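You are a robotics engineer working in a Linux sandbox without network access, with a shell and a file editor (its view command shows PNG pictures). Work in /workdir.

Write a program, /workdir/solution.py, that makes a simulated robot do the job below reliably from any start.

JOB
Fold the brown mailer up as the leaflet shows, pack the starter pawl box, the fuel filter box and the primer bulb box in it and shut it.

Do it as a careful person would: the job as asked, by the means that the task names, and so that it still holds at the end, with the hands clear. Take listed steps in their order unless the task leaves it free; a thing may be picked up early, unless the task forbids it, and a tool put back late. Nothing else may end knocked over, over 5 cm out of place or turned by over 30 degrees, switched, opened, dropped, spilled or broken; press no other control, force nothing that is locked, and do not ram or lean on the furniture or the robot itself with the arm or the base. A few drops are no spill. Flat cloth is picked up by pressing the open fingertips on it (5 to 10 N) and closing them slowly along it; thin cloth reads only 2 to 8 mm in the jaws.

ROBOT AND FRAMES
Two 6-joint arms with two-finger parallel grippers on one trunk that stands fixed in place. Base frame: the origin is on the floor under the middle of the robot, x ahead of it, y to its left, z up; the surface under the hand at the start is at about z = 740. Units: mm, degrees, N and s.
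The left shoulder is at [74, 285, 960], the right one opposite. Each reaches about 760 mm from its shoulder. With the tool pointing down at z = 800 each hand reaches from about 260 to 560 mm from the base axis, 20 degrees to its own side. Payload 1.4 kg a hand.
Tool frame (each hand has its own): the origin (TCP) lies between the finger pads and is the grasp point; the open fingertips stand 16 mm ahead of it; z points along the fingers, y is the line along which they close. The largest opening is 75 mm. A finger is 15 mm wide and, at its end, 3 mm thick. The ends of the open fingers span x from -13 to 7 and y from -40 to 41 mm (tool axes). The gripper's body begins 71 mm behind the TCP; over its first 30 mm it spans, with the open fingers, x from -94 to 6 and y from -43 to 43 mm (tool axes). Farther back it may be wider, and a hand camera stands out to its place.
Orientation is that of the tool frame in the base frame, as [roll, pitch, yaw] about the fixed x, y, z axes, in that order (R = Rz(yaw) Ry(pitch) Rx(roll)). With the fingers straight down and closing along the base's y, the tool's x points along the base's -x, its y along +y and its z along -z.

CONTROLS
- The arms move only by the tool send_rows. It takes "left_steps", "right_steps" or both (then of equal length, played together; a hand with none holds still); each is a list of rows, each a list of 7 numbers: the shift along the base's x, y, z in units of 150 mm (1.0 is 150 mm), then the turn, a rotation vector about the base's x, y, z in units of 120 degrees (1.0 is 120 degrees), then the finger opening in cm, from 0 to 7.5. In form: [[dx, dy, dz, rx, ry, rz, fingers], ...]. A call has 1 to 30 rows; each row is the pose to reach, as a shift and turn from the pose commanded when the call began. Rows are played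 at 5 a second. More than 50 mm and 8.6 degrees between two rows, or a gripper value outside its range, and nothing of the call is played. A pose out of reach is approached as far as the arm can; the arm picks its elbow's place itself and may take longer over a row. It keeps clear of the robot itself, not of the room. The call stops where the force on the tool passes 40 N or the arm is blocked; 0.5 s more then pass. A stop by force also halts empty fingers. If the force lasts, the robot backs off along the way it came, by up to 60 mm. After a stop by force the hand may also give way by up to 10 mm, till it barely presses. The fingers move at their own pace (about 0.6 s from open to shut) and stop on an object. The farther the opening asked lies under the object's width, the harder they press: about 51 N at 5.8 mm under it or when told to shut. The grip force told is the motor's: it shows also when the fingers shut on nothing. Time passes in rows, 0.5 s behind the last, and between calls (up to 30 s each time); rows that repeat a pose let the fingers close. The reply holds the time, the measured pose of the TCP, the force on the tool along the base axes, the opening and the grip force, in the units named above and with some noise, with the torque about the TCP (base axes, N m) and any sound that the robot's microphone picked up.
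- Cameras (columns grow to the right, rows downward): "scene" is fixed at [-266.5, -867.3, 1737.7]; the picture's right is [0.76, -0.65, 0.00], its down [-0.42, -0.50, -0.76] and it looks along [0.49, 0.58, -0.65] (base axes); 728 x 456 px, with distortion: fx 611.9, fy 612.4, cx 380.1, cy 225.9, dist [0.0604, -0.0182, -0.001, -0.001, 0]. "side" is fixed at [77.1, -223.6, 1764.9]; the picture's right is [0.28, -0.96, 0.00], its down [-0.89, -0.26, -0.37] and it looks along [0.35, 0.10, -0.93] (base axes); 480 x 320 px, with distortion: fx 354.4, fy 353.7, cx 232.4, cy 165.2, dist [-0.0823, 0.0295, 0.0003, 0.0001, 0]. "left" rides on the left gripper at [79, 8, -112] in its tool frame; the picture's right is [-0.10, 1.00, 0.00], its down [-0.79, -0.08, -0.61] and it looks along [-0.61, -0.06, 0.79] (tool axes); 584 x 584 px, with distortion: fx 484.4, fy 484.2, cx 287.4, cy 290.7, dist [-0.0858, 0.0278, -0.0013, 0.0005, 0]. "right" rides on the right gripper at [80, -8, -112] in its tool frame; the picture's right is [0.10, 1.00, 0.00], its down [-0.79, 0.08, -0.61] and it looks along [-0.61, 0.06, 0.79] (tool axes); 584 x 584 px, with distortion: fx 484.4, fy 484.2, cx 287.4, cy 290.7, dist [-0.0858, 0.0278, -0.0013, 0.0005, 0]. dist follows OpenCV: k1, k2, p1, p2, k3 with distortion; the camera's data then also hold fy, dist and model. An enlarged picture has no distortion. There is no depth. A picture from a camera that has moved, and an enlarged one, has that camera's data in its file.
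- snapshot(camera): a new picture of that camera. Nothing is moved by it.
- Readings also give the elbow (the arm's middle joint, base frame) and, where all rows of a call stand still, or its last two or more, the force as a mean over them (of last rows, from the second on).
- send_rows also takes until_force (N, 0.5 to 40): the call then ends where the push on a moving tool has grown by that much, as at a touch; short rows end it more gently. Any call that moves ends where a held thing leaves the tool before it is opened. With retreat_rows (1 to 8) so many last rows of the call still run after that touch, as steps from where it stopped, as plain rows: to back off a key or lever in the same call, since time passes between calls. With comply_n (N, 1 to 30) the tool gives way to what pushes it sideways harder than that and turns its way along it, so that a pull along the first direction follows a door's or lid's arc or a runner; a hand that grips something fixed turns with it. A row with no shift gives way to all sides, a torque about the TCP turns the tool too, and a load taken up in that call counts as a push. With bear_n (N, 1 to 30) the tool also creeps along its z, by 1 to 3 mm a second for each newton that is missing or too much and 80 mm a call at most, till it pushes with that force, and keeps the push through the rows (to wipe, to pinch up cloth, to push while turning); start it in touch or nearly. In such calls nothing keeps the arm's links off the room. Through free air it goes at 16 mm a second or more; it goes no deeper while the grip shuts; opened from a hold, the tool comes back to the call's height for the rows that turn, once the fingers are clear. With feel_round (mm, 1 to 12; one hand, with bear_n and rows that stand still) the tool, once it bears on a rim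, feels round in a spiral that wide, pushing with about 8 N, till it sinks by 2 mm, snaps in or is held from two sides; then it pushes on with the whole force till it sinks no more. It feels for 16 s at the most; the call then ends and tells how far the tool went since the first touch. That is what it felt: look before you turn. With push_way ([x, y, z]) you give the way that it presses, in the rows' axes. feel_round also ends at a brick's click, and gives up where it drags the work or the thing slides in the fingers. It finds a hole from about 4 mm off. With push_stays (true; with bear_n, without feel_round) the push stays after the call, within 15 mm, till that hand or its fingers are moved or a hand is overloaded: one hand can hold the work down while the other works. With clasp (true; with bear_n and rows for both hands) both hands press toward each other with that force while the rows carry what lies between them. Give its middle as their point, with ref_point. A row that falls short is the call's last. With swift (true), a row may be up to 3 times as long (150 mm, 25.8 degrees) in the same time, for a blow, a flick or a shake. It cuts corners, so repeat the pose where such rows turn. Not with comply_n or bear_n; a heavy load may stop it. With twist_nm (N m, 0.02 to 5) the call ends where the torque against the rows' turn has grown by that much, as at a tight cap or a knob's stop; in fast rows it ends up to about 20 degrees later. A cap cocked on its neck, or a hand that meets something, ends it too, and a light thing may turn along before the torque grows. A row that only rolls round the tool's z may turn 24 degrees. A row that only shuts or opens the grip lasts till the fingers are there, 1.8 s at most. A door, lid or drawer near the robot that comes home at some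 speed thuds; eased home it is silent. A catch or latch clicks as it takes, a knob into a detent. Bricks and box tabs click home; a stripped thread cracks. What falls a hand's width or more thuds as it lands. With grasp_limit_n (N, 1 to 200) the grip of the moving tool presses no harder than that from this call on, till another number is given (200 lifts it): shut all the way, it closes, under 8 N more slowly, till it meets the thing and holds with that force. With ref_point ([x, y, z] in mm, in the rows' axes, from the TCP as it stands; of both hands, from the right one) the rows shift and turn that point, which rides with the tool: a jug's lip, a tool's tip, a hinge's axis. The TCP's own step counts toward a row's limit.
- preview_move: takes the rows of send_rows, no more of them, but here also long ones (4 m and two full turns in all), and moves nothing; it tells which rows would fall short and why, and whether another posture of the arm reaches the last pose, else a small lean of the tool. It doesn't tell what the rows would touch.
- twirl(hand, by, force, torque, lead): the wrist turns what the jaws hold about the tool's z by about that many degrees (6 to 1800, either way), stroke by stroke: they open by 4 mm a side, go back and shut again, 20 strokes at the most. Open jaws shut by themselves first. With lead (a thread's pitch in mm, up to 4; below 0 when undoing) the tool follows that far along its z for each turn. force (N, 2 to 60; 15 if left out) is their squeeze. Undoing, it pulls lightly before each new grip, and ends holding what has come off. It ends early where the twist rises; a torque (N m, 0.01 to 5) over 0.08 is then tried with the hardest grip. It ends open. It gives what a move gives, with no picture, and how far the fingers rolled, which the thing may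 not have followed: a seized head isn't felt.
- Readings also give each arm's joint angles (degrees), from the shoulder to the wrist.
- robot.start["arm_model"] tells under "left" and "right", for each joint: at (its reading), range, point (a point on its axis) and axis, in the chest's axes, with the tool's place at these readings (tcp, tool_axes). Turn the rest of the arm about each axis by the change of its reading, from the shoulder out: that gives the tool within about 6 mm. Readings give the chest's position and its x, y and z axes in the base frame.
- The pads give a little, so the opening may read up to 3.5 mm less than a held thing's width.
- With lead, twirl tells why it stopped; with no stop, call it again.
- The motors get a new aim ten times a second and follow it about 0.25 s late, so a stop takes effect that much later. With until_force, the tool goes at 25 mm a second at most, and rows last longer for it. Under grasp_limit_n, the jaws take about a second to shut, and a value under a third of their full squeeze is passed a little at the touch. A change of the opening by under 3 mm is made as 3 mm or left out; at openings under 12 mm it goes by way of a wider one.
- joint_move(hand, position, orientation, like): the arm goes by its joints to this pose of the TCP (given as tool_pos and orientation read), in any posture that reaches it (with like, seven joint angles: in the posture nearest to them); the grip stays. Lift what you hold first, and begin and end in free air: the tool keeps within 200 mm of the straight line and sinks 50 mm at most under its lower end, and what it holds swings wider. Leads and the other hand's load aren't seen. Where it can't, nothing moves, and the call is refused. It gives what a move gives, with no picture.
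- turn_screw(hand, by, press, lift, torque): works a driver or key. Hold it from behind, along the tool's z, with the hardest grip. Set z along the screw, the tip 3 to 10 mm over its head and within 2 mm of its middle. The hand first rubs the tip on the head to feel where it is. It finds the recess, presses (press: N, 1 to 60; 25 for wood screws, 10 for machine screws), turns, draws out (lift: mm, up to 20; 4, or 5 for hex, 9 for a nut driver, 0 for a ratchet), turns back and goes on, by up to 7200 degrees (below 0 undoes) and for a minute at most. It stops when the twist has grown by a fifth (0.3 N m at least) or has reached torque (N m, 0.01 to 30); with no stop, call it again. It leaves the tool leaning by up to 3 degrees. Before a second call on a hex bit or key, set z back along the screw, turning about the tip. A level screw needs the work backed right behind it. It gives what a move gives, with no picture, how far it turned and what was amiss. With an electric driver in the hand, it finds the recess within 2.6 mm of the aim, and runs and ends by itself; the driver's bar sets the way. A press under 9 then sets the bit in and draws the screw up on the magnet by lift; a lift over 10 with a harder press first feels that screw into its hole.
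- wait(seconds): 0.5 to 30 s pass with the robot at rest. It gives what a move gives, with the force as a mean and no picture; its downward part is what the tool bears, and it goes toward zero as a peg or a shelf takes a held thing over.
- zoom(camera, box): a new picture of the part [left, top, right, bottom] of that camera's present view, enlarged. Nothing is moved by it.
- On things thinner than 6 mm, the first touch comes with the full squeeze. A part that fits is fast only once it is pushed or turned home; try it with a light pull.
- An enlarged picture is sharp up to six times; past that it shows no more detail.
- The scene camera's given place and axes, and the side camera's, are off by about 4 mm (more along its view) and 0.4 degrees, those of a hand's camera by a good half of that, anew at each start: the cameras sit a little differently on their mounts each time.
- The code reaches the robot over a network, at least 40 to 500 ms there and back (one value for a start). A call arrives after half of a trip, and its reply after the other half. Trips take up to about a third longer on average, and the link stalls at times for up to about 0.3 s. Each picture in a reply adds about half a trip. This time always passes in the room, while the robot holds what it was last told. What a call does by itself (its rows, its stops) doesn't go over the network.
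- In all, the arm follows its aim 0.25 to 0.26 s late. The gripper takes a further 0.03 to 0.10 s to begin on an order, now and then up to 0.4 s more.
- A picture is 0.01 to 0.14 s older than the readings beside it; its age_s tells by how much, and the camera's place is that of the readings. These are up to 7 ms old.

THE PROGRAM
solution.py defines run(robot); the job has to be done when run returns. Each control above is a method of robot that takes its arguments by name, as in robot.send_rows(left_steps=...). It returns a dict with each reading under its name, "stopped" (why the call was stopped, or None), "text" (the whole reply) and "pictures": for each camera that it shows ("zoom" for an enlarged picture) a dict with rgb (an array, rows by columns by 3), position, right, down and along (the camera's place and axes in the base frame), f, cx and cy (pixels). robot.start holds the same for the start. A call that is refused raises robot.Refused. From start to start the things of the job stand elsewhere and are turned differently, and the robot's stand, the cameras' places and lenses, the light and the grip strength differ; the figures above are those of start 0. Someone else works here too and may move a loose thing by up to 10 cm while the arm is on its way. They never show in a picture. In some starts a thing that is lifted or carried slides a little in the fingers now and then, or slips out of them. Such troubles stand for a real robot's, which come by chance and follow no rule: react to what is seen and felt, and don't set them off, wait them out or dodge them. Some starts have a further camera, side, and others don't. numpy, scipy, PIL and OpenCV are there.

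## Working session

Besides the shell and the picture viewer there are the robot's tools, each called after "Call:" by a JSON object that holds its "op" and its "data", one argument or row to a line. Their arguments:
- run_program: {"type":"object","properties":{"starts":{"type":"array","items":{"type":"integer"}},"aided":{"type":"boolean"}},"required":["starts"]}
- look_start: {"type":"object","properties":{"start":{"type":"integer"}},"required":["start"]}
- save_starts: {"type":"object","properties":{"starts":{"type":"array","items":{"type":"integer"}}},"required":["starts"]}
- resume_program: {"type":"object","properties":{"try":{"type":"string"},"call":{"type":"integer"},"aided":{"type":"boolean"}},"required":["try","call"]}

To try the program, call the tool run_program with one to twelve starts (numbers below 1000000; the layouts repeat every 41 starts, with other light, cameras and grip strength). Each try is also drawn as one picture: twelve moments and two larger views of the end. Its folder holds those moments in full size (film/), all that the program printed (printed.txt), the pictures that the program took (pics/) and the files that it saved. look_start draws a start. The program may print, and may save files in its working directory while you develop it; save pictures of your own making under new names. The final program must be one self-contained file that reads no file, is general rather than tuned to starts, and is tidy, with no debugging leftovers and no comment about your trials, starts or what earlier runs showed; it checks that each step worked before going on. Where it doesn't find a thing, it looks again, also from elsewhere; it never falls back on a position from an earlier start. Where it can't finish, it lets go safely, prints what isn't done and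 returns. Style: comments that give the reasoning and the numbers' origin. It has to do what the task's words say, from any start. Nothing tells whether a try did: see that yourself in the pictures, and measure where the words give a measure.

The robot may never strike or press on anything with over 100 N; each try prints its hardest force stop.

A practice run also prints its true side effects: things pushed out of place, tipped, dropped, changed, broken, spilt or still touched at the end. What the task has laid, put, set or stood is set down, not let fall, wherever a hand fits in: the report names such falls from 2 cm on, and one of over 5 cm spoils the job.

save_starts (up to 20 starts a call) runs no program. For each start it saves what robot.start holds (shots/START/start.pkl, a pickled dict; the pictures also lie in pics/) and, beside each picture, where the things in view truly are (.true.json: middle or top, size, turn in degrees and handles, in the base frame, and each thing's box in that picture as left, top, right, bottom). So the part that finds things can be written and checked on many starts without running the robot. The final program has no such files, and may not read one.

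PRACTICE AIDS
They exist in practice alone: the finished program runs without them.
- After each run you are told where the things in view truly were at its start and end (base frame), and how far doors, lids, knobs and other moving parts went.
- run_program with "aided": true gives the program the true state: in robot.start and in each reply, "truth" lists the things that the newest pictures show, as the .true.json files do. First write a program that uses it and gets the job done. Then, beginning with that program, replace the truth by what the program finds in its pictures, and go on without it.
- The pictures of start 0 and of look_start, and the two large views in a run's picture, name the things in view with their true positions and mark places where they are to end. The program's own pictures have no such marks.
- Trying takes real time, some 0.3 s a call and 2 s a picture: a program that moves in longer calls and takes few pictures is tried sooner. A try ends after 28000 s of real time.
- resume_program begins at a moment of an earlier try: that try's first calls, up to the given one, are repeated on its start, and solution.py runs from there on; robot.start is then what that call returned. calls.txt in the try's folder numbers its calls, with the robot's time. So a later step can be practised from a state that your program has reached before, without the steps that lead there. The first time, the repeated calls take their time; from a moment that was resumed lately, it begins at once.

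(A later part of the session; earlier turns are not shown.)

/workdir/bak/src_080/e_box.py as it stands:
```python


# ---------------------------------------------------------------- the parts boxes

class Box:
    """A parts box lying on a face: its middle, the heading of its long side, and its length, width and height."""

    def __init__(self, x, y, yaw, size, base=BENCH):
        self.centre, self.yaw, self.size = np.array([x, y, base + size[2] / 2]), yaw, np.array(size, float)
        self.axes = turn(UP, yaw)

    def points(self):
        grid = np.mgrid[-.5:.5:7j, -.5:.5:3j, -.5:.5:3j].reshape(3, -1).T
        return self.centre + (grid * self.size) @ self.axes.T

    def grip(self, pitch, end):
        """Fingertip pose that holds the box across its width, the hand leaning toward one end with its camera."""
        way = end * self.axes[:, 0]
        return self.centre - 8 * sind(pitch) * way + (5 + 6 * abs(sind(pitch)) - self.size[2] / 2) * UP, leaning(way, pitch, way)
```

```bash
cd /workdir; cat src/d_cam.py src/e_box.py
```

```text
# ---------------------------------------------------------------- cameras

OTHER, TEAL, CARD, YELLOW, BLUE, GREEN = range(6)


def colour_classes(rgb):
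    """Sort pixels by their log colour ratios. Taking these relative to the teal bench removes the camera's cast."""
    logs = np.log(rgb + 8)
    red, blue = logs[..., 0] - logs[..., 1], logs[..., 2] - logs[..., 1]
    bench = (abs(red + .38) < .21) & (abs(blue) < .2) & (rgb[..., 1] > 60)
    cast = (np.median(red[bench]), np.median(blue[bench])) if bench.sum() > 2000 else (-.28, -.03)
    red, blue = red - cast[0], blue - cast[1]
    # measured centres: card (.49, -.3), yellow (.45, -.9), blue (-.2, .55), green (-.3, -.45), grey (.3, 0)
    kinds = np.select([rgb.max(2) < 32, (blue < -.62) & (red > .2) & (red < -.75 * blue), (blue > .3) & (red < .2), (blue < -.27) & (red < .03),
                       (red > .35) & (blue < -.15), (red < .17) & (red > -.3) & (abs(blue) < .17)], [OTHER, YELLOW, BLUE, GREEN, CARD, TEAL], OTHER)
    return kinds.astype(np.uint8)


class View:
    """One picture with its camera."""

    def __init__(self, picture):
        self.rgb = picture["rgb"]
        self.K = np.array([[picture["f"], 0, picture["cx"]], [0, picture.get("fy", picture["f"]), picture["cy"]], [0, 0, 1.0]])
        self.dist = np.array(picture.get("dist", [0] * 5), float)
        U, _, Vt = np.linalg.svd(np.array([picture["right"], picture["down"], picture["along"]], float).T)
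        self.C, self.R = np.array(picture["position"], float), U @ Vt
        self.smooth = cv2.GaussianBlur(self.rgb.astype(np.float32), (0, 0), 0.8)
        self.kind = colour_classes(self.smooth)
        self.hidden = np.zeros(self.kind.shape, bool)

    def project(self, X):
        c = (np.asarray(X, float) - self.C) @ self.R
        depth = np.maximum(c[..., 2], 1.0)
        x, y = c[..., 0] / depth, c[..., 1] / depth
        k1, k2, p1, p2, k3 = self.dist
        r2 = np.minimum(x * x + y * y, 1.5)
        gain = 1 + r2 * (k1 + r2 * (k2 + r2 * k3))
        x, y = x * gain + 2 * p1 * x * y + p2 * (r2 + 2 * x * x), y * gain + p1 * (r2 + 2 * y * y) + 2 * p2 * x * y
        return np.stack([self.K[0, 0] * x + self.K[0, 2], self.K[1, 1] * y + self.K[1, 2]], -1)

    def rays(self, pixels):
        """Viewing directions in the camera's own axes."""
        flat = cv2.undistortPointsIter(np.asarray(pixels, float).reshape(-1, 1, 2), self.K, self.dist, None, None, (3, 20, 1e-6))
        return np.c_[flat.reshape(-1, 2), np.ones(len(flat))]

    def on_level(self, pixels, z):
        """Where the rays through these pixels come down to the height z."""
        ways = self.rays(pixels) @ self.R.T
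        return self.C + ways * (z - self.C[2]) / np.minimum(ways[:, 2:], -.01)

    def kind_at(self, X):
        """The colour class at which each point is seen; -1 where it is out of sight."""
        x, y = np.clip(self.project(X), -5, 5000).astype(np.float32).transpose(2, 0, 1)
        return cv2.remap(np.where(self.hidden, -1, self.kind.astype(np.int16)), x, y, cv2.INTER_NEAREST, borderValue=-1)

    def silhouette(self, faces):
        mask = np.zeros(self.kind.shape, np.uint8)
        corners = np.round(np.clip(self.project(np.vstack(faces)), -3000, 3000) * 16).astype(np.int32)
        for outline in np.split(corners, np.cumsum([len(face) for face in faces])[:-1]):
            cv2.fillPoly(mask, [outline], 255, cv2.LINE_AA, 4)
        return mask

    def hide_balls(self, centres, radii):
        mask = np.zeros(self.hidden.shape, np.uint8)
        ahead = (centres - self.C) @ self.R
        for pixel, (x, y, depth), radius in zip(self.project(centres), ahead, radii):
            if depth > .6 * np.hypot(x, y) and depth > radius:
                cv2.circle(mask, tuple(pixel.astype(int).tolist()), int(self.K[0, 0] * (radius + 20) / depth), 1, -1)
        self.hidden |= (mask > 0) & (self.kind == OTHER)

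    def hide_own_fingers(self, P, R, opening):
        mask = np.zeros(self.hidden.shape, np.uint8)
        for s in (-1, 1):
            corners = [(x, s * (opening / 2 + y), z) for x, thick, z in ((6, 3, 0), (-4, 3, 0), (7, 28, -72), (-60, 20, -72)) for y in (0, thick)]
            cv2.fillConvexPoly(mask, cv2.convexHull(self.project(P + np.array(corners) @ R.T).astype(np.int32)), 1)
        mask[int(.76 * len(mask)):] = 1  # the fingers' rail
        self.hidden |= cv2.dilate(mask, np.ones((17, 17), np.uint8)) > 0
        self.tip_pixels = self.project(P + np.array([[5, s * (opening / 2 + 1.6), 0] for s in (-1, 1)]) @ R.T)


def card_outline(view):
    """Sub-pixel points on the border of the brown card, with their outward normals."""
    f = view.smooth
    warmth = f[..., 0] - f[..., 2]
    chroma = warmth / (f.sum(2) + 30)
    likely = (chroma > 0.12) & (f[..., 0] > 70) & ~view.hidden
    if likely.sum() < 200:
        return np.zeros((0, 2)), np.zeros((0, 2))
    level = np.median(warmth[likely])
    card = ((chroma > 0.6 * np.median(chroma[likely])) & (warmth > 0.4 * level)).astype(np.uint8)
    loops = [c[:, 0] for c in cv2.findContours(card, cv2.RETR_LIST, cv2.CHAIN_APPROX_NONE)[0] if len(c) > 15]
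    if not loops:
        return np.zeros((0, 2)), np.zeros((0, 2))
    x, y = np.vstack(loops).T
    soft = cv2.GaussianBlur(warmth, (0, 0), 1.0)
    slope = np.c_[cv2.Sobel(soft, cv2.CV_32F, 1, 0)[y, x], cv2.Sobel(soft, cv2.CV_32F, 0, 1)[y, x]] / 8
    steep = np.linalg.norm(slope, axis=1)
    height, width = warmth.shape
    keep = (steep > level * 0.06) & (x > 4) & (y > 4) & (x < width - 5) & (y < height - 5) & ~view.hidden[y, x]
    pixels, normals = np.c_[x, y][keep].astype(np.float32), -slope[keep] / steep[keep, None]
    if not keep.any():
        return pixels, normals
    offsets = np.arange(-3, 3.01, 0.5, dtype=np.float32)
    probe = pixels[:, None] + offsets[None, :, None] * normals[:, None]
    fall = np.maximum(-np.diff(cv2.remap(f[..., 0], probe[..., 0], probe[..., 1], cv2.INTER_LINEAR)), 0) ** 3 + 1e-6
    return pixels + ((fall @ (offsets[:-1] + .25)) / fall.sum(1))[:, None] * normals, normals


def flat_border():
    """Points and outward normals all round the flat blank and its four slots."""
    shapes = [np.array(p[3], np.float32) for p in PANELS.values()]
    slots = [np.array([(88.9, 17.9), (88.9, 41.4), (93.5, 41.4), (93.5, 17.9)], np.float32)[::su * sv] * np.float32([su, sv])
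             for su in (1, -1) for sv in (1, -1)]
    points, normals = [], []
    for k, loop in enumerate(shapes + slots):
        for a, b in zip(loop, np.roll(loop, -1, 0)):
            count = max(1, int(np.linalg.norm(b - a) * 2))
            normal = unit([b[1] - a[1], a[0] - b[0]])
            for p in a + (np.arange(count)[:, None] + .5) / count * (b - a):
                beyond = tuple(map(float, p + 0.7 * normal))
                if k >= len(shapes) or all(cv2.pointPolygonTest(s, beyond, False) < 0 for s in shapes):
                    points.append(p)
                    normals.append(normal)
    return np.array(points), np.array(normals)


BORDER, BORDER_NORMALS = flat_border()
BORDER_TREE = cKDTree(np.hstack([BORDER, 6 * BORDER_NORMALS]))
AHEAD = np.array([0, 0, 150.0])  # a camera's place is expressed at this point before it, where the fingers work


def camera_over_blank(view, mailer, spread=(15, 5)):
    """Pose of the camera in the flat blank's frame, from the blank's outline; None if it does not fit."""
    pixels, normals = card_outline(view)
    if len(pixels) < 100:
        return None
    rays, beside = view.rays(pixels), view.rays(pixels + np.c_[-normals[:, 1], normals[:, 0]])
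    C0, R0 = mailer.local(view.C), mailer.axes.T @ view.R
    prior = np.diag(np.repeat([spread[0], np.radians(spread[1])], 3) ** -2.0)

    def pose(x):
        R = Rotation.from_rotvec(x[3:]).as_matrix() @ R0
        return C0 + (R0 - R) @ AHEAD + x[:3], R

    def on_card(x, r):
        C, R = pose(x)
        d = r @ R.T
        depth = (THICK - C[2]) / np.minimum(d[:, 2], -1e-3)
        return C[:2] + depth[:, None] * d[:, :2], depth

    x = np.zeros(6)
    typical = np.median(on_card(x, rays)[1])
    grain = max(1.0, typical / view.K[0, 0] / .6)
    for scale in (25, 15, 10, 6, 4, 2, 1, .6, .5, .5):
        scale = max(scale, grain / 2)
        a, depth = on_card(x, rays)
        along = on_card(x, beside)[0] - a
        outward = np.c_[-along[:, 1], along[:, 0]] / np.linalg.norm(along, axis=1)[:, None]
        i = BORDER_TREE.query(np.hstack([a, 6 * outward]))[1]
        ok = (depth < 3 * typical) & ((outward * BORDER_NORMALS[i]).sum(1) > .7) & (np.linalg.norm(a - BORDER[i], axis=1) < 3 * scale + 1)
        if ok.sum() < 60:
            return None
        i, near = i[ok], min(typical, 200 * grain) / depth[ok]

        def gaps(x):
            return ((on_card(x, rays[ok])[0] - BORDER[i]) * BORDER_NORMALS[i]).sum(1) * near

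        e = gaps(x)
        weight = 1 / np.hypot(scale, e) / 3
        J = np.stack([(gaps(x + 1e-5 * d) - e) / 1e-5 for d in np.eye(6)], 1) * weight[:, None]
        information = J.T @ J + prior
        x = x - np.linalg.solve(information, J.T @ (e * weight) + prior @ x)
    close = abs(e) < grain
    if close.sum() < 200 or np.sqrt(np.mean(np.minimum(abs(e) / grain, 1) ** 2)) > .42:
        return None
    return (*pose(x), np.linalg.inv(information))


def fingertip_rays(view):
    """Viewing directions of the two open fingers' points, dark against the card; None where they don't stand out."""
    brightness = view.smooth.max(2)
    found = []
    for x0, y0 in (view.tip_pixels - [30, 28]).astype(int):
        window = brightness[y0:y0 + 70, x0:x0 + 60]
        light, dark = np.median(window[:12]), np.percentile(window[45:], 10)
        if light < 1.7 * dark or window[:12].min() < 0.75 * light:
            return None
        _, labels, stats, _ = cv2.connectedComponentsWithStats((window < (light + dark) / 2).astype(np.uint8))
        finger = labels == 1 + stats[1:, 4].argmax()
        top = np.flatnonzero(finger.sum(1) >= 3)[0]
        if top > 55:
            return None
        found.append([x0 + np.flatnonzero(finger[top + 2]).mean(), y0 + top])
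    return view.rays(found)


class Stance:
    """How an arm stood, and how its camera sat on it by the readings, when it took a picture."""

    def __init__(self, arm, view):
        P, R = chain(arm.side, arm.q)[:2]
        self.name, self.q, self.way, self.opening = arm.name, arm.q, arm.moved, arm.gap
        self.torques = weight_torques(arm.side, arm.q)
        self.C, self.R = R.T @ (view.C - P), R.T @ view.R

    def camera(self, model):
        P, R = model.pose(self.q, self.way, self.torques)
        return P + R @ (self.C + model.camera_shift), R @ model.camera_turn @ self.R


class Sample:
    """One calibration picture: the arm's stance, its camera's pose over the blank and where it saw the fingertips."""

    def __init__(self, view, fit):
        self.stance, self.tips = view.stance, fingertip_rays(view)
        self.C, self.R, covariance = fit
        # what the model cannot explain: about 0.7 mm and 0.2 degrees
        self.whiten = np.linalg.inv(np.linalg.cholesky(covariance + np.diag(np.repeat([.7, np.radians(.2)], 3) ** 2)))


def calibrate(arms, samples, mailer, spread=(6, 6, .6)):
    """Fit both arms' models and the blank's place to the samples. Gives the blank and each sample's misfit."""
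    n = len(ArmModel.MEAN)

    def unpack(x):
        models = {name: ArmModel(arms[name].side, ArmModel.MEAN + ArmModel.SPREAD * x[k * n:k * n + n]) for k, name in enumerate(HANDS)}
        return models, Mailer(*(np.array([mailer.x, mailer.y, mailer.yaw]) + x[-3:] * spread))

    def misfits(x):
        models, blank = unpack(x)
        out = []
        for s in samples:
            model = models[s.stance.name]
            C, R = s.stance.camera(model)
            R = blank.axes.T @ R
            pose = s.whiten @ np.r_[blank.local(C) - s.C + (R - s.R) @ AHEAD, rotvec(R @ s.R.T)]
            tips = np.zeros(4)
            if s.tips is not None:
                points = np.array([[5.7, side * (s.stance.opening / 2 + 1.6), 0] for side in (-1, 1)])
                seen = (points - s.stance.C - model.camera_shift) @ model.camera_turn @ s.stance.R
                tips = (seen[:, :2] - seen[:, 2:] * s.tips[:, :2]).ravel() / .8
            out.append(np.r_[pose, tips])
        return np.array(out)

    start = np.r_[np.concatenate([(arms[name].model.numbers - ArmModel.MEAN) / ArmModel.SPREAD for name in HANDS]), 0, 0, 0]
    x = least_squares(lambda x: np.r_[misfits(x).ravel(), x], start, loss="soft_l1", f_scale=2, ftol=1e-3).x
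    models, blank = unpack(x)
    for name in HANDS:
        arms[name].model = models[name]
    return blank, np.linalg.norm(misfits(x)[:, :6], axis=1)


# ---------------------------------------------------------------- the parts boxes

# Colour, and length, width and height as measured in pictures.
PARTS = {"starter pawl box": (YELLOW, (85, 26, 22)), "fuel filter box": (BLUE, (70, 34, 24)), "primer bulb box": (GREEN, (60, 40, 20))}
# Where each goes across the mailer, which leaves 16 mm or more for a finger, and how the hand leans there, away from the wall.
SLOTS = {"starter pawl box": (-53, -9), "fuel filter box": (-7, 0), "primer bulb box": (47, 9)}
CUBE = np.array([np.roll([(side, a, b) for a, b in ((-.5, -.5), (-.5, .5), (.5, .5), (.5, -.5))], k, 1) for k in range(3) for side in (-.5, .5)])


class Box:
    """A parts box lying on a face: its middle, the heading of its long side, and its length, width and height."""

    def __init__(self, x, y, yaw, size, base=BENCH):
        self.centre, self.yaw, self.size = np.array([x, y, base + size[2] / 2]), yaw, np.array(size, float)
        self.axes = turn(UP, yaw)

    def points(self):
        grid = np.mgrid[-.5:.5:7j, -.5:.5:3j, -.5:.5:3j].reshape(3, -1).T
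        return self.centre + (grid * self.size) @ self.axes.T

    def faces(self):
        return list(self.centre + (CUBE * self.size) @ self.axes.T)

    def grip(self, pitch, end, roll=0):
        """Fingertip pose that holds the box across its width, the hand leaning toward one end with its camera.

        A hand that also leans across the box, by `roll`, reaches farther, but holds with its very tips.
        """
        way = end * self.axes[:, 0]
        height = 5 + 6 * abs(sind(pitch)) + abs(sind(roll)) * (self.size[1] / 2 + 4)
        return self.centre - 8 * sind(pitch) * way + (height - self.size[2] / 2) * UP, turn(way, roll) @ leaning(way, pitch, way)


# ---------------------------------------------------------------- finding things

class Evidence:
    """The pixels of a view that show a thing and those that show something else; the rest tells nothing."""

    def __init__(self, view, inside, outside):
        self.view = view
        self.known = ((inside | outside) & ~view.hidden).astype(np.float32)
        self.inside = (inside & ~view.hidden).astype(np.float32)

    def error(self, faces):
        return self.view.silhouette(faces) * self.known / 255 - self.inside


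def mismatch(evidence, shape):
    """How many pixels speak against the shape's silhouette."""
    faces = shape.faces()
    return sum(cv2.norm(e.error(faces), cv2.NORM_L1) for e in evidence)


def fit_shape(evidence, make, start, spread, blurs=(16, 8, 4, 2)):
    """Adjust the numbers from which `make` builds a shape until its silhouettes match. Gives them and their uncertainty.

    The numbers are in mm and degrees. Each pass blurs the differences less, so the first draws from afar and the last is exact.
    """
    start, spread = np.array(start, float), np.array(spread, float)
    x = start.copy()

    def errors(x, blur):
        faces = make(x).faces()
        small = (cv2.resize(e.error(faces), None, fx=1 / blur, fy=1 / blur, interpolation=cv2.INTER_AREA) for e in evidence)
        return np.concatenate([cv2.GaussianBlur(image, (5, 5), 1).ravel() for image in small])

    for blur in blurs:
        for _ in range(8):
            e, probe = errors(x, blur), blur / 2
            J = np.stack([(errors(x + probe * d, blur) - errors(x - probe * d, blur)) / (2 * probe) for d in np.eye(len(x))], 1)
            information = 4 * J.T @ J + np.diag(spread ** -2.0)
            change = -np.linalg.solve(information, 4 * J.T @ e + (x - start) / spread ** 2)
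            x += change * min(1, 2 * blur / max(abs(change).max(), 1e-9))
            if abs(change).max() < blur / 8:
                break
    return x, np.sqrt(np.diag(np.linalg.inv(information)))


class Chart:
    """The bench seen from above, in cells of 5 mm."""

    CELL, CORNER = 5.0, np.array([-150.0, -900.0])
    POINTS = np.dstack([*np.mgrid[-150:1000:CELL, -900:900:CELL], np.full((230, 360), BENCH)])

    @classmethod
    def draw(cls, faces, wider=0.0):
        """The cells under these outlines."""
        mask = np.zeros(cls.POINTS.shape[:2], np.uint8)
        for face in faces:
            cv2.fillPoly(mask, [np.round((np.asarray(face)[:, :2] - cls.CORNER) / cls.CELL).astype(np.int32)[:, ::-1].copy()], 1)
        return cls.distance(mask) <= wider if wider else mask > 0

    @classmethod
    def distance(cls, cells):
        """How far each cell is from the nearest of these."""
        return cv2.distanceTransform((cells == 0).astype(np.uint8), cv2.DIST_L2, 5) * cls.CELL

    @classmethod
    def read(cls, cells, X):
        index = np.round((np.asarray(X)[..., :2] - cls.CORNER) / cls.CELL).astype(int)
        return cells[np.clip(index[..., 0], 0, len(cells) - 1), np.clip(index[..., 1], 0, cells.shape[1] - 1)]


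def find_blank(views):
    """The flat blank's rough place: where its outline covers most brown and least teal, and has teal round it."""
    seen = [view.kind_at(Chart.POINTS) for view in views]
    card, teal = (sum(kinds == kind for kinds in seen) for kind in (CARD, TEAL))
    votes = ((card - teal) / np.maximum(card + teal, 1)).astype(np.float32)
    middle, best = Chart.POINTS[115, 180], (0, None)
    for yaw in range(0, 360, 5):
        outline = Chart.draw(Mailer(*middle[:2], yaw).faces())
        rim = (Chart.distance(outline) < 50) & ~outline
        around = (slice(45, 186), slice(110, 251))
        score = (cv2.filter2D(votes, -1, outline[around].astype(np.float32), borderType=cv2.BORDER_CONSTANT) / outline.sum()
                 - cv2.filter2D(votes, -1, rim[around].astype(np.float32), borderType=cv2.BORDER_CONSTANT) / rim.sum())
        cell = np.unravel_index(score.argmax(), score.shape)
        best = max(best, (score[cell], Mailer(*Chart.POINTS[cell][:2], yaw)), key=lambda b: b[0])
    return best[1] if best[0] > .9 else None


# Flaps that move together, and the angles at which they may be found at rest.
POSTURES = {("front",): [0, 20, 40, 60, 80],
            ("back", "lid"): [(0, 0), (0, 8), (20, 5), (45, 0), (65, 0), (85, 0), (88, 25), (88, 50), (90, 70), (90, 90)],
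            ("tuck",): [0, 30, 60, 90],
            **{(flap + tag,): [0, 30, 60, 88] for flap in ("frontear", "backear", "wing") for tag in "RL"},
            **{("outer" + tag, "top" + tag, "inner" + tag): [0, (20, 0, 0), (45, 0, 0), (50, 25, 25), (50, 52, 57), (65, 70, 65), 90] for tag in "RL"}}


def fit_mailer(evidence, mailer, flaps):
    """The mailer's place and the named flaps' angles as the pictures show them, searched from what was expected."""
    area = sum(e.inside.sum() for e in evidence)

    def misfit(m):
        return mismatch(evidence, m) / max(area, 1)

    def refine(m):
        for blurs in ((32, 16, 8), (8,)):
            m = Mailer(*fit_shape(evidence, lambda x: Mailer(*x, m.angles), m.place(), [40, 40, 15], blurs)[0], m.angles)
            for group, postures in POSTURES.items():
                if group[0] in flaps:
                    m = min([m] + [m.bent(**dict(zip(group, np.broadcast_to(p, len(group))))) for p in postures], key=misfit)

        def make(x):
            return Mailer(*x[:3], m.angles | dict(zip(flaps, x[3:])))

        return make(fit_shape(evidence, make, [*m.place(), *(m.angles[f] for f in flaps)], [20, 20, 10] + [10] * len(flaps), (8, 4, 2))[0])

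    found = refine(mailer)
    if misfit(found) > .08:
        shifts = np.mgrid[-120:121:40, -120:121:40, -30:31:15].reshape(3, -1).T
        found = min(found, refine(min((Mailer(*(mailer.place() + s), mailer.angles) for s in shifts), key=misfit)), key=misfit)
    found.fit = misfit(found)
    if misfit(found) > .25:
        raise Trouble("the mailer was not recognised")
    return found


def colour_patches(view, colour, least=250):
    """Patches of a box's colour, largest first: each one's area in square mm, its place and its pixels."""
    pixels = (view.kind == colour) & ~view.hidden
    count, labels = cv2.connectedComponents(cv2.dilate(pixels.astype(np.uint8), np.ones((13, 13), np.uint8)))
    patches = []
    for k in range(1, count):
        patch = np.argwhere(pixels & (labels == k))[:, ::-1]
        place = view.on_level([patch.mean(0)], BENCH + 15)[0]
        area = len(patch) * (np.linalg.norm(place - view.C) / view.K[0, 0]) ** 2
        if len(patch) > 30 and least < area < 6000 and place[0] < 850:
            patches.append((area, place, patch))
    return sorted(patches, key=lambda p: -p[0])


def find_box(views, key):
    """Fit a box to its colour patches on the bench. None if the views do not show it."""
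    colour, size = PARTS[key]
    patches = [(*patch, view) for view in views for patch in colour_patches(view, colour)]
    for _, place, _, _ in sorted(patches, key=lambda p: -p[0])[:3]:
        evidence, fits = [], []
        for _, other, pixels, view in patches:
            if np.linalg.norm(other - place) < 60:
                near = np.zeros(view.kind.shape, np.uint8)
                cv2.fillConvexPoly(near, cv2.convexHull(pixels.astype(np.int32)), 1)
                near = cv2.dilate(near, np.ones((15, 15), np.uint8)) > 0
                evidence.append(Evidence(view, near & (view.kind != TEAL) & (view.kind != CARD), (view.kind == TEAL) | (view.kind == CARD) & ~near))
        for sides in ((0, 1, 2), (0, 2, 1), (1, 2, 0)):  # as it was laid out, or tumbled on its side or end
            lying = np.take(size, sides)
            yaw = min(range(0, 180, 15), key=lambda yaw: mismatch(evidence, Box(*place[:2], yaw, lying)))
            box = Box(*fit_shape(evidence, lambda x: Box(*x, lying), [*place[:2], yaw], [50, 50, 50], (8, 4, 2))[0], lying)
            box.fit = mismatch(evidence, box) / sum(e.inside.sum() for e in evidence)
            fits.append((box.fit + (.1 if sides[1] != 1 else 0), box))
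        if min(fit for fit, _ in fits) < .4:
            return min(fits, key=lambda f: f[0])[1]
    return None


class Bench:
    """Where the bench top is, how far each cell of it is from the edge, and how far from the things that stand on it."""

    def __init__(self, hand_views, room_views, loose):
        close, far = (np.array([view.kind_at(Chart.POINTS) for view in views]) for views in (hand_views, room_views))
        teal, seen = (close == TEAL).any(0), (close >= 0).any(0)
        patches = cv2.morphologyEx((teal | (far == TEAL).any(0)).astype(np.uint8), cv2.MORPH_OPEN, np.ones((5, 5), np.uint8))
        _, labels, stats, _ = cv2.connectedComponentsWithStats(patches)
        corners = cv2.convexHull(np.argwhere((stats[:, 4] > 1000)[labels] & (labels > 0)).astype(np.int32))[:, 0]
        top = Chart.draw([Chart.POINTS[tuple(corners.T)]])
        self.inland = Chart.distance(~top) - Chart.distance(top)
        covered = Chart.draw([face for thing in loose for face in thing.faces()], 35)
        things = seen & ~teal & ~covered & (self.inland > 30)
        self.free = Chart.distance(cv2.morphologyEx(things.astype(np.uint8), cv2.MORPH_OPEN, np.ones((5, 5), np.uint8)))
```

```bash
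cd /workdir; cat src/f_job.py src/fa_plan.py
```

```text
# ---------------------------------------------------------------- the job

POKE = 4.0  # the opening for pushing: nearly shut, but with no squeeze that could nip the card
TOUCH = 5.0  # from the middle of the fingertips to the middle plane of a panel that they push


def leaning(way, degrees, camera):
    """Tool axes for a hand that leans from its fingertips toward `way`, with its camera on the side `camera`."""
    return tool_axes(-cosd(degrees) * UP - sind(degrees) * unit(way), x=camera)


class Crease:
    """A panel's crease. Places are given by how far out from it they are and how far above the parent's outer face."""

    def __init__(self, mailer, panel, aside=0.0):
        parent, point, outward, _ = PANELS[panel]
        R, shift = mailer.frames()[parent]
        self.out, self.up, self.along = R @ [*outward, 0], R[:, 2], R @ [abs(outward[1]), abs(outward[0]), 0]
        self.origin = shift + R @ [*point, 0] + aside * self.along

    def leaning(self, degrees):
        """Tool axes for a hand that leans outward, square to the crease, with its camera toward the robot."""
        return leaning(self.out, degrees, self.along * np.sign(self.along @ BACKWARD))

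    def at(self, out, up):
        return self.origin + self.way(out, up)

    def way(self, out, up):
        return out * self.out + up * self.up

    def polar(self, radius, angle, behind=0.0):
        """A point on the panel when bent by `angle`, or `behind` its middle plane on the outer side."""
        return self.at(0, MID) + self.turned(radius, behind, angle)

    def turned(self, radial, behind, angle):
        return self.way(radial * cosd(angle) + behind * sind(angle), radial * sind(angle) - behind * cosd(angle))

    def angle_at(self, P, behind=0.0):
        """How far the panel is bent when it touches P."""
        d = P - self.at(0, MID)
        out, up = d @ self.out, d @ self.up
        return wrap(np.degrees(np.arctan2(up, out) + np.arcsin(behind / max(np.hypot(out, up), 10))) - 90) + 90


def sighting(side, camera, target, over=28, way=None):
    """The step that puts a hand's camera at one point and has it see another, `over` degrees off the fingers' line.

    The fingertips show at 32 degrees, so less than that is seen whole. The camera stands on the side `way` of the hand.
    """
    sight = unit(np.subtract(target, camera))
    R = tool_axes(sight, x=-UP if way is None else way) @ turn([0, 1, 0], over)
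    return Step(camera - R @ [80, 8 * side, -128], R, OPEN)


class Job:
    def __init__(self, robot):
        self.rig = Rig(robot)
        self.mailer = self.bench = None
        self.samples, self.boxes, self.flaps = [], {}, ()
        self.station = self.stage = Mailer(405, 0, -90)

    def rest(self, name):
        """Where a hand waits: high on its own side, its camera on the place where the mailer is finished."""
        side = self.rig.arms[name].side
        return sighting(side, self.station.at(-330 * side, -50, 370), self.station.at(0, 15, 45), 25)

    def park(self, *names):
        for name in names:
            arm, rest = self.rig.arms[name], self.rest(name)
            if np.linalg.norm(arm.step.P - rest.P) > 8:
                self.travel(name, rest, pause=1)
            if arm.adrift:
                self.rig.jump(name, rest.P + 5 * UP, rest.R)

    def off_things(self, points):
        """Distance from the things on the bench that are not part of the job. The tallest, the leaflet, leans away."""
        return Chart.read(self.bench.free, points) + .25 * (points[:, 2] - BENCH)

    def room(self, name, opening):
        """A function that tells how much room (mm) the arm has at given joint angles."""
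        arm, other = self.rig.arms[name], self.rig.arms[partner(name)]
        things = cKDTree(np.vstack([self.mailer.points()] + [box.points() for box in self.boxes.values()]))
        others, sizes = map(np.concatenate, zip(*(arm_balls(other.side, q, other.gap) for q in (other.q, other.aim))))

        def room(q):
            centres, radii = arm_balls(arm.side, q + arm.model.zero, opening)
            tip = arm.model.pose(q)[0]
            centres = centres + tip - chain(arm.side, q + arm.model.zero)[0]
            if arm.holding:
                centres, radii = np.vstack([centres, tip + 22 * UP]), np.r_[radii, 45]
            apart = np.linalg.norm(centres[:, None] - others, axis=2) - sizes - 15
            free = np.min([things.query(centres)[0], centres[:, 2] - BENCH, apart.min(1), self.off_things(centres)], 0)
            return min((free - radii).min(), body_clearance(arm.side, q) + 5)
        return room

    def travel(self, name, step, pause=0):
        """Go through free air to `step`, by the shortest of a few routes that keeps clear of everything known."""
        arm = self.rig.arms[name]
        ends = self.rig.leg(name, step)
        room = self.room(name, max(end.opening for end in ends))
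        first, last = (self.rig.solve(name, end.P, end.R) for end in ends)

        def detours(end):
            steps = [Step(end.P + shift, end.R, end.opening) for up in (0, 45, 100, 170)
                     for shift in ([0, 0, up], [-60, 0, up], [0, 90 * arm.side, up], [-90, 120 * arm.side, up])]
            return [(s, q) for s in steps for q in [arm.model.joints(s.P, s.R)] if margin(q) > 0]

        def least(a, b, enough=20.0):
            """The least room on a leg; near the route's ends no more is asked than they have themselves."""
            count = int(np.degrees(abs(b - a).max()) / 4) + 2
            return min(min(room(q), enough) - min(enough, *(r + 1.5 * np.degrees(abs(q - end).max()) for r, end in tight))
                       for q in np.linspace(a, b, count))

        tight = [(room(q), q) for q in (first, last)]
        starts, goals = ([(s, q, least(q, end)) for s, q in detours(e)] for e, end in zip(ends, (first, last)))
        routes = sorted(((a, b) for a in starts for b in goals), key=lambda r: np.abs(np.diff([first, r[0][1], r[1][1], last], axis=0)).max(1).sum()
                        + 1e-4 * np.linalg.norm([r[0][0].P - ends[0].P, r[1][0].P - ends[1].P]))
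        best = -np.inf, [ends[1]]
        for a, b in routes:
            score = min(a[2], b[2])
            if score > best[0]:
                score = min(score, least(a[1], b[1]))
                best = max(best, (score, [s for s, end in zip((a[0], b[0]), ends) if any(s.P != end.P)] + [ends[1]]), key=lambda r: r[0])
            if best[0] > -2:
                break
        self.log('travel', name, best[0], len(best[1]), [r for r, q in tight])
        return self.rig.move(**{name: best[1]}, by_joints=True, speed=40, pause=pause)

    def hand_view(self, name):
        arm, other = self.rig.arms[name], self.rig.arms[partner(name)]
        view = View(self.rig.robot.snapshot(camera=name)["pictures"][name])
        view.hide_own_fingers(*arm.read_pose, arm.gap)
        view.stance = Stance(arm, view)
        self.place_camera(view)
        view.hide_balls(*arm_balls(other.side, other.q, other.gap))
        return view

    def place_camera(self, view):
        view.C, view.R = view.stance.camera(self.rig.arms[view.stance.name].model)

    def overview(self, rings):
        """Pictures of the bench from high above, each arm swinging round its shoulder."""
        views = []
        for outward, radius, height, pitch in rings:
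            steps = {}
            for name, arm in self.rig.arms.items():
                out = heading(outward * arm.side)
                steps[name] = Step(mount_point(arm.side) * [1, 1, 0] + radius * out + (BENCH + height) * UP, leaning(-out, pitch, -out), OPEN)
                if arm.step is None:
                    self.rig.jump(name, steps[name].P + 5 * UP, steps[name].R)
            self.rig.move(**steps, by_joints=True, speed=40, pause=2)
            views += [self.hand_view(name) for name in HANDS]
        return views

    def learn_from(self, views):
        """Keep those pictures of the flat blank whose outline fits, as samples for the calibration."""
        for view in views:
            fit = camera_over_blank(view, self.mailer)
            if fit is None and (view.kind == CARD).mean() > .04:
                place, _ = fit_shape([self.card_evidence(view)], lambda x: Mailer(*x), self.mailer.place(), [40, 40, 6], (32, 16, 8))
                fit = camera_over_blank(view, Mailer(*place))
            if fit is not None:
                self.samples.append(Sample(view, fit))

    def card_evidence(self, view):
        """Brown counts as card only in front of the bare bench: the wall and the leaflet's pictures are brown too."""
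        card = view.kind == CARD
        if self.bench is not None:
            pixels = np.mgrid[4:card.shape[0]:8, 4:card.shape[1]:8][::-1].transpose(1, 2, 0)
            behind = view.on_level(pixels.reshape(-1, 2), BENCH).reshape(*pixels.shape[:2], 3)
            bare = (Chart.read(self.bench.inland, behind) > 10) & (Chart.read(self.bench.free, behind) > 5)
            card &= cv2.resize(bare.astype(np.uint8), card.shape[::-1]) > 0
        return Evidence(view, card, view.kind == TEAL)

    def look_round(self):
        views = self.overview([(60, 220, 240, 0), (45, 290, 330, 22), (-12, 290, 330, 22), (10, 220, 240, 0), (-35, 220, 240, 0)])
        self.rig.move(**{name: self.rest(name) for name in HANDS}, by_joints=True, speed=40, pause=2)
        return views + [self.hand_view(name) for name in HANDS]

    def take_stock(self):
        """Find the blank, the boxes and the free bench, and calibrate the arms on the blank."""
        views = self.look_round()
        scene = View(self.rig.robot.snapshot(camera="scene")["pictures"]["scene"])
        blank = find_blank([scene]) or find_blank(views + [scene])
        if blank is None:
            raise Trouble("the flat mailer was not found")
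        self.mailer, self.samples = blank, []
        self.learn_from(views)
        for last in (False, True):
            self.fit_arms(6 if last else 1)
            for view in views:
                self.place_camera(view)
            self.boxes = {key: box for key in PARTS for box in [find_box(views, key)] if box}
            self.bench = Bench(views, [scene], [self.mailer, *self.boxes.values()])
            if not last:
                self.survey()
        for key in PARTS.keys() - self.boxes.keys():
            self.seek_box(key)

    def fit_arms(self, least):
        """Calibrate, leaving out pictures whose outline was matched falsely; true ones miss by 1 to 3 spreads."""
        for _ in range(3):
            if min(sum(s.stance.name == name for s in self.samples) for name in HANDS) < least:
                break
            self.mailer, misfit = calibrate(self.rig.arms, self.samples, self.mailer, (10, 10, 2))
            self.log('calibrated', self.mailer.place(), len(misfit), misfit.max())
            if misfit.max() < 6:
                return
            self.samples = [s for s, e in zip(self.samples, misfit) if e < max(6, misfit.max() / 5)]
        raise Trouble("the arms could not be calibrated on the blank")

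    def survey_poses(self, name, count):
        """Hand poses that look at the flat blank and differ as much as can be in their joint angles."""
        arm, m, room = self.rig.arms[name], self.mailer, self.room(name, OPEN)
        random = np.random.default_rng(0)
        found = []
        for _ in range(4000):
            P = m.at(random.uniform(-200, 200), random.uniform(-150, 230), random.uniform(55, 150))
            heading = np.radians(random.uniform(-120, 120) - 30 * arm.side)
            R = tool_axes([random.uniform(-.2, 1), -arm.side * random.uniform(-.3, 1.3), -1], x=[-np.cos(heading), -np.sin(heading), 0])
            camera, sight = P + R @ [80, 0, -128], R @ [-.61, 0, .79]
            body = P + np.array([[-94, 43, -87], [-94, -43, -87], [105, 0, -128], [-44, 0, -200]]) @ R.T
            if sight[2] > -.7 or body[:, 0].min() < 200 or body[:, 2].min() < BENCH + 80 or np.linalg.norm((body - m.at(0, 0))[:, :2], axis=1).max() > 300:
                continue
            seen = ((np.c_[BORDER, np.zeros(len(BORDER))][::20] - m.local(camera)) @ m.axes.T) @ np.stack([R @ [-.79, 0, -.61], R[:, 1], sight], 1)
            seen = seen[:, :2] / seen[:, 2:]
            seen = seen[(seen[:, 0] > -.55) & (seen[:, 0] < -.08) & (abs(seen[:, 1]) < .55)]
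            q = arm.model.joints(P, R)
            if len(seen) >= 22 and seen.std(0).min() > .09 and margin(q) > 5 and (P[1] - m.y) * arm.side > -80 and room(q) > 25:
                found.append((q, Step(P, R, OPEN)))
            if len(found) == 80:
                break
        joints = np.array([q for q, _ in found]) / np.radians([20, 20, 25, 30, 25, 70])
        chosen = [int(np.linalg.norm(joints - joints.mean(0), axis=1).argmin())]
        while len(chosen) < min(count, len(found)):
            chosen.append(int(np.linalg.norm(joints[:, None] - joints[chosen], axis=2).min(1).argmax()))
        return [found[i][1] for i in sorted(chosen, key=lambda i: joints[i, 5])]

    def survey(self):
        """Look at the flat blank from many hand poses, to learn from it where the hands truly are."""
        for name in HANDS:
            for step in self.survey_poses(name, 7):
                self.travel(name, step, pause=1)
                self.learn_from([self.hand_view(name)])
            self.park(name)

    def ease(self, name, poses):
        """How easily an arm takes these poses: the least of its joints' margins (degrees) and of its room from the body (mm)."""
        arm, least = self.rig.arms[name], 90.0
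        for P, R in poses:
            q = arm.model.joints(P, R)
            if margin(q) <= 0:
                return margin(q)
            least = min(least, margin(q), body_clearance(arm.side, q) - 5)
        return least

    def observe(self, *flaps, hands=HANDS):
        """Look at the mailer with the parked hands, and fit its place and the angles of the named flaps."""
        evidence = [self.card_evidence(self.hand_view(name)) for name in hands]
        self.mailer = fit_mailer(evidence, self.mailer, flaps)
        return self.mailer.angles

    # ------------------------------------------------------------ where the work is done

    def route(self, start, goal):
        """Stages for sliding the mailer to `goal`, bowed aside where something is in the way, and by how much room is still short."""
        low = start.points()
        low = start.local(low[low[:, 2] < BENCH + 70][::5])
        ends = [m.at(0, 46) for m in (start, goal)]  # the flat blank fits a circle of 250 mm round this point
        count = int(max(3, abs(wrap(goal.yaw - start.yaw)) / 6, np.linalg.norm(ends[1] - ends[0]) / 20))
        best = np.inf, None
        for size, way in [(0, 0)] + [(size, way) for size in (30, 60, 100) for way in range(0, 360, 45)]:
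            if size / 10 > best[0]:
                break
            stages, short = [], 0
            for f in np.linspace(0, 1, count + 1):
                yaw = start.toward(goal, f).yaw
                middle = (1 - f) * ends[0] + f * ends[1] + size * np.sin(np.pi * f) * heading(way)
                m = Mailer(*(middle - 46 * heading(yaw + 90))[:2], yaw, start.angles)
                room = Chart.read(self.bench.free, m.at(0, 0) + low @ m.axes.T).min()
                short = max(short, min(30, 150 * f) - room, 70 - Chart.read(self.bench.inland, middle))
                stages.append(m)
            best = min(best, (short + size / 10, stages), key=lambda b: b[0])
        return best[1], best[0]

    def plan(self):
        """Choose where the walls are raised and where the mailer is finished, and mark the bench that this needs.

        The fingers must stand upright on the bench to lift a flap's edge, and reach no farther than x = 450 that way.
        So the front and back walls are raised with the blank lying across, each on one hand's side, and the rest is done
        with its front toward the robot.
        """
        def zone(m, u, front, back):
            return np.array([m.at(-u, front), m.at(u, front), m.at(u, back), m.at(-u, back)])

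        def overhang(points):
            return max(0, 20 - Chart.read(self.bench.inland, np.array(points)).min())

        def station_cost(m):
            crowded = max(0, 30 - self.bench.free[Chart.draw([zone(m, 330, -130, 130)])].min())
            return (abs(m.x - 405) + abs(m.y) / 2 + 3 * abs(m.yaw + 90)
                    + 5 * (overhang([m.at(u, v) for u, v in ((-250, 0), (250, 0), (-98, -45), (98, -45))]) + crowded))

        def stage_cost(m):
            crowded = max(0, 30 - self.bench.free[Chart.draw([zone(m, 90, -220, 390)])].min())
            short = self.route(self.mailer, m)[1] + self.route(m.bent(front=84, back=78), self.station)[1]
            return (abs(m.x - 370) / 2 + abs(abs(m.y) - 30) / 2 + abs(wrap(m.yaw - self.mailer.yaw))
                    + 5 * (overhang([m.at(0, v) + [x, 0, 0] for x in (-10, 70) for v in (-140, 305)]) + crowded + short))

        self.station = min((Mailer(x, y, yaw) for x in (395, 405, 420) for y in range(-60, 61, 20) for yaw in range(-102, -77, 4)), key=station_cost)
        self.stage = min((Mailer(x, s * y, 90 + 83 * s) for s in (1, -1) for x in (345, 370, 395) for y in (0, 30, 60)), key=stage_cost)
        slides = self.route(self.mailer, self.stage)[0] + self.route(self.stage.bent(front=84, back=78), self.station)[0]
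        self.needed = Chart.distance(Chart.draw([face for m in slides for face in m.faces()]
                                                + [zone(self.stage, 130, -250, 420), zone(self.station, 290, -140, 130)]))
        self.log('plan', self.station.place(), station_cost(self.station), self.stage.place(), stage_cost(self.stage))

    # ------------------------------------------------------------ sliding the flat blank

    def drag(self, stages):
        """Press both hands on the flat blank and slide it through the stages, as far as one hold allows.

        The fingertips grip the card better than the card grips the bench.
        """
        rig = self.rig
        spots = np.mgrid[-200:201:25, -100:275:25].reshape(2, -1).T
        on_card = [any(cv2.pointPolygonTest(np.float32(panel[3]), tuple(map(float, p)), False) >= 0 for panel in PANELS.values()) for p in spots]
        spots = spots[on_card & (cKDTree(BORDER).query(spots)[0] > 18)]
        tracks = np.array([[m.at(u, v, THICK) for m in stages] for u, v in spots])
        axes = {name: leaning([-.5, arm.side, 0], 18, BACKWARD) for name, arm in rig.arms.items()}
        left, right = (np.array([[self.ease(name, [(P, axes[name]), (P + 40 * UP, axes[name])]) > 10 for P in track] for track in tracks])
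                       & (Chart.read(self.bench.inland, tracks) > 15) for name in HANDS)
        apart = tracks[:, None] - tracks
        counts = np.cumprod(left[:, None] & right & (apart[..., 1] > 150), axis=2).sum(2)
        off_middle = np.linalg.norm((tracks[:, None] + tracks).mean(2) / 2 - [370, 0, BENCH], axis=2)
        merit = 1000 * counts - abs(np.linalg.norm(apart[:, :, 0], axis=2) - 250) - off_middle
        pair = np.unravel_index(merit.argmax(), merit.shape)
        count = counts[pair]
        if count < 2:
            raise Trouble("the blank is out of reach")
        ways = {name: tracks[k, :count] for name, k in zip(HANDS, pair)}
        for name in HANDS:
            self.travel(name, Step(ways[name][0] + 40 * UP, axes[name], POKE))
        rig.move(**{name: [Step(way[0]), Step(way[0], push=-7 * UP)] for name, way in ways.items()}, speed=12, pause=1)
        self.note(f'drag {spots[list(pair)].tolist()} {count}/{len(stages)}', *HANDS)
        rig.move(**{name: [Step(b, push=3.5 * unit(b - a + 1e-3) - 7 * UP) for a, b in zip(way, way[1:])] for name, way in ways.items()}, speed=12, pause=1)
        self.note('dragged', *HANDS)
        self.mailer = stages[count - 1]
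        rig.move(**{name: [Step(way[-1]), Step(way[-1] + 50 * UP)] for name, way in ways.items()})

    def lay_across(self):
        for _ in range(6):
            m = self.mailer
            if np.hypot(m.x - self.stage.x, m.y - self.stage.y) < 30 and self.wall_ease(m) > 12:
                return
            self.clear_boxes()
            self.drag(self.route(m, self.stage)[0])
            self.park(*HANDS)
            self.observe()
        raise Trouble("the blank did not follow the fingers")
```

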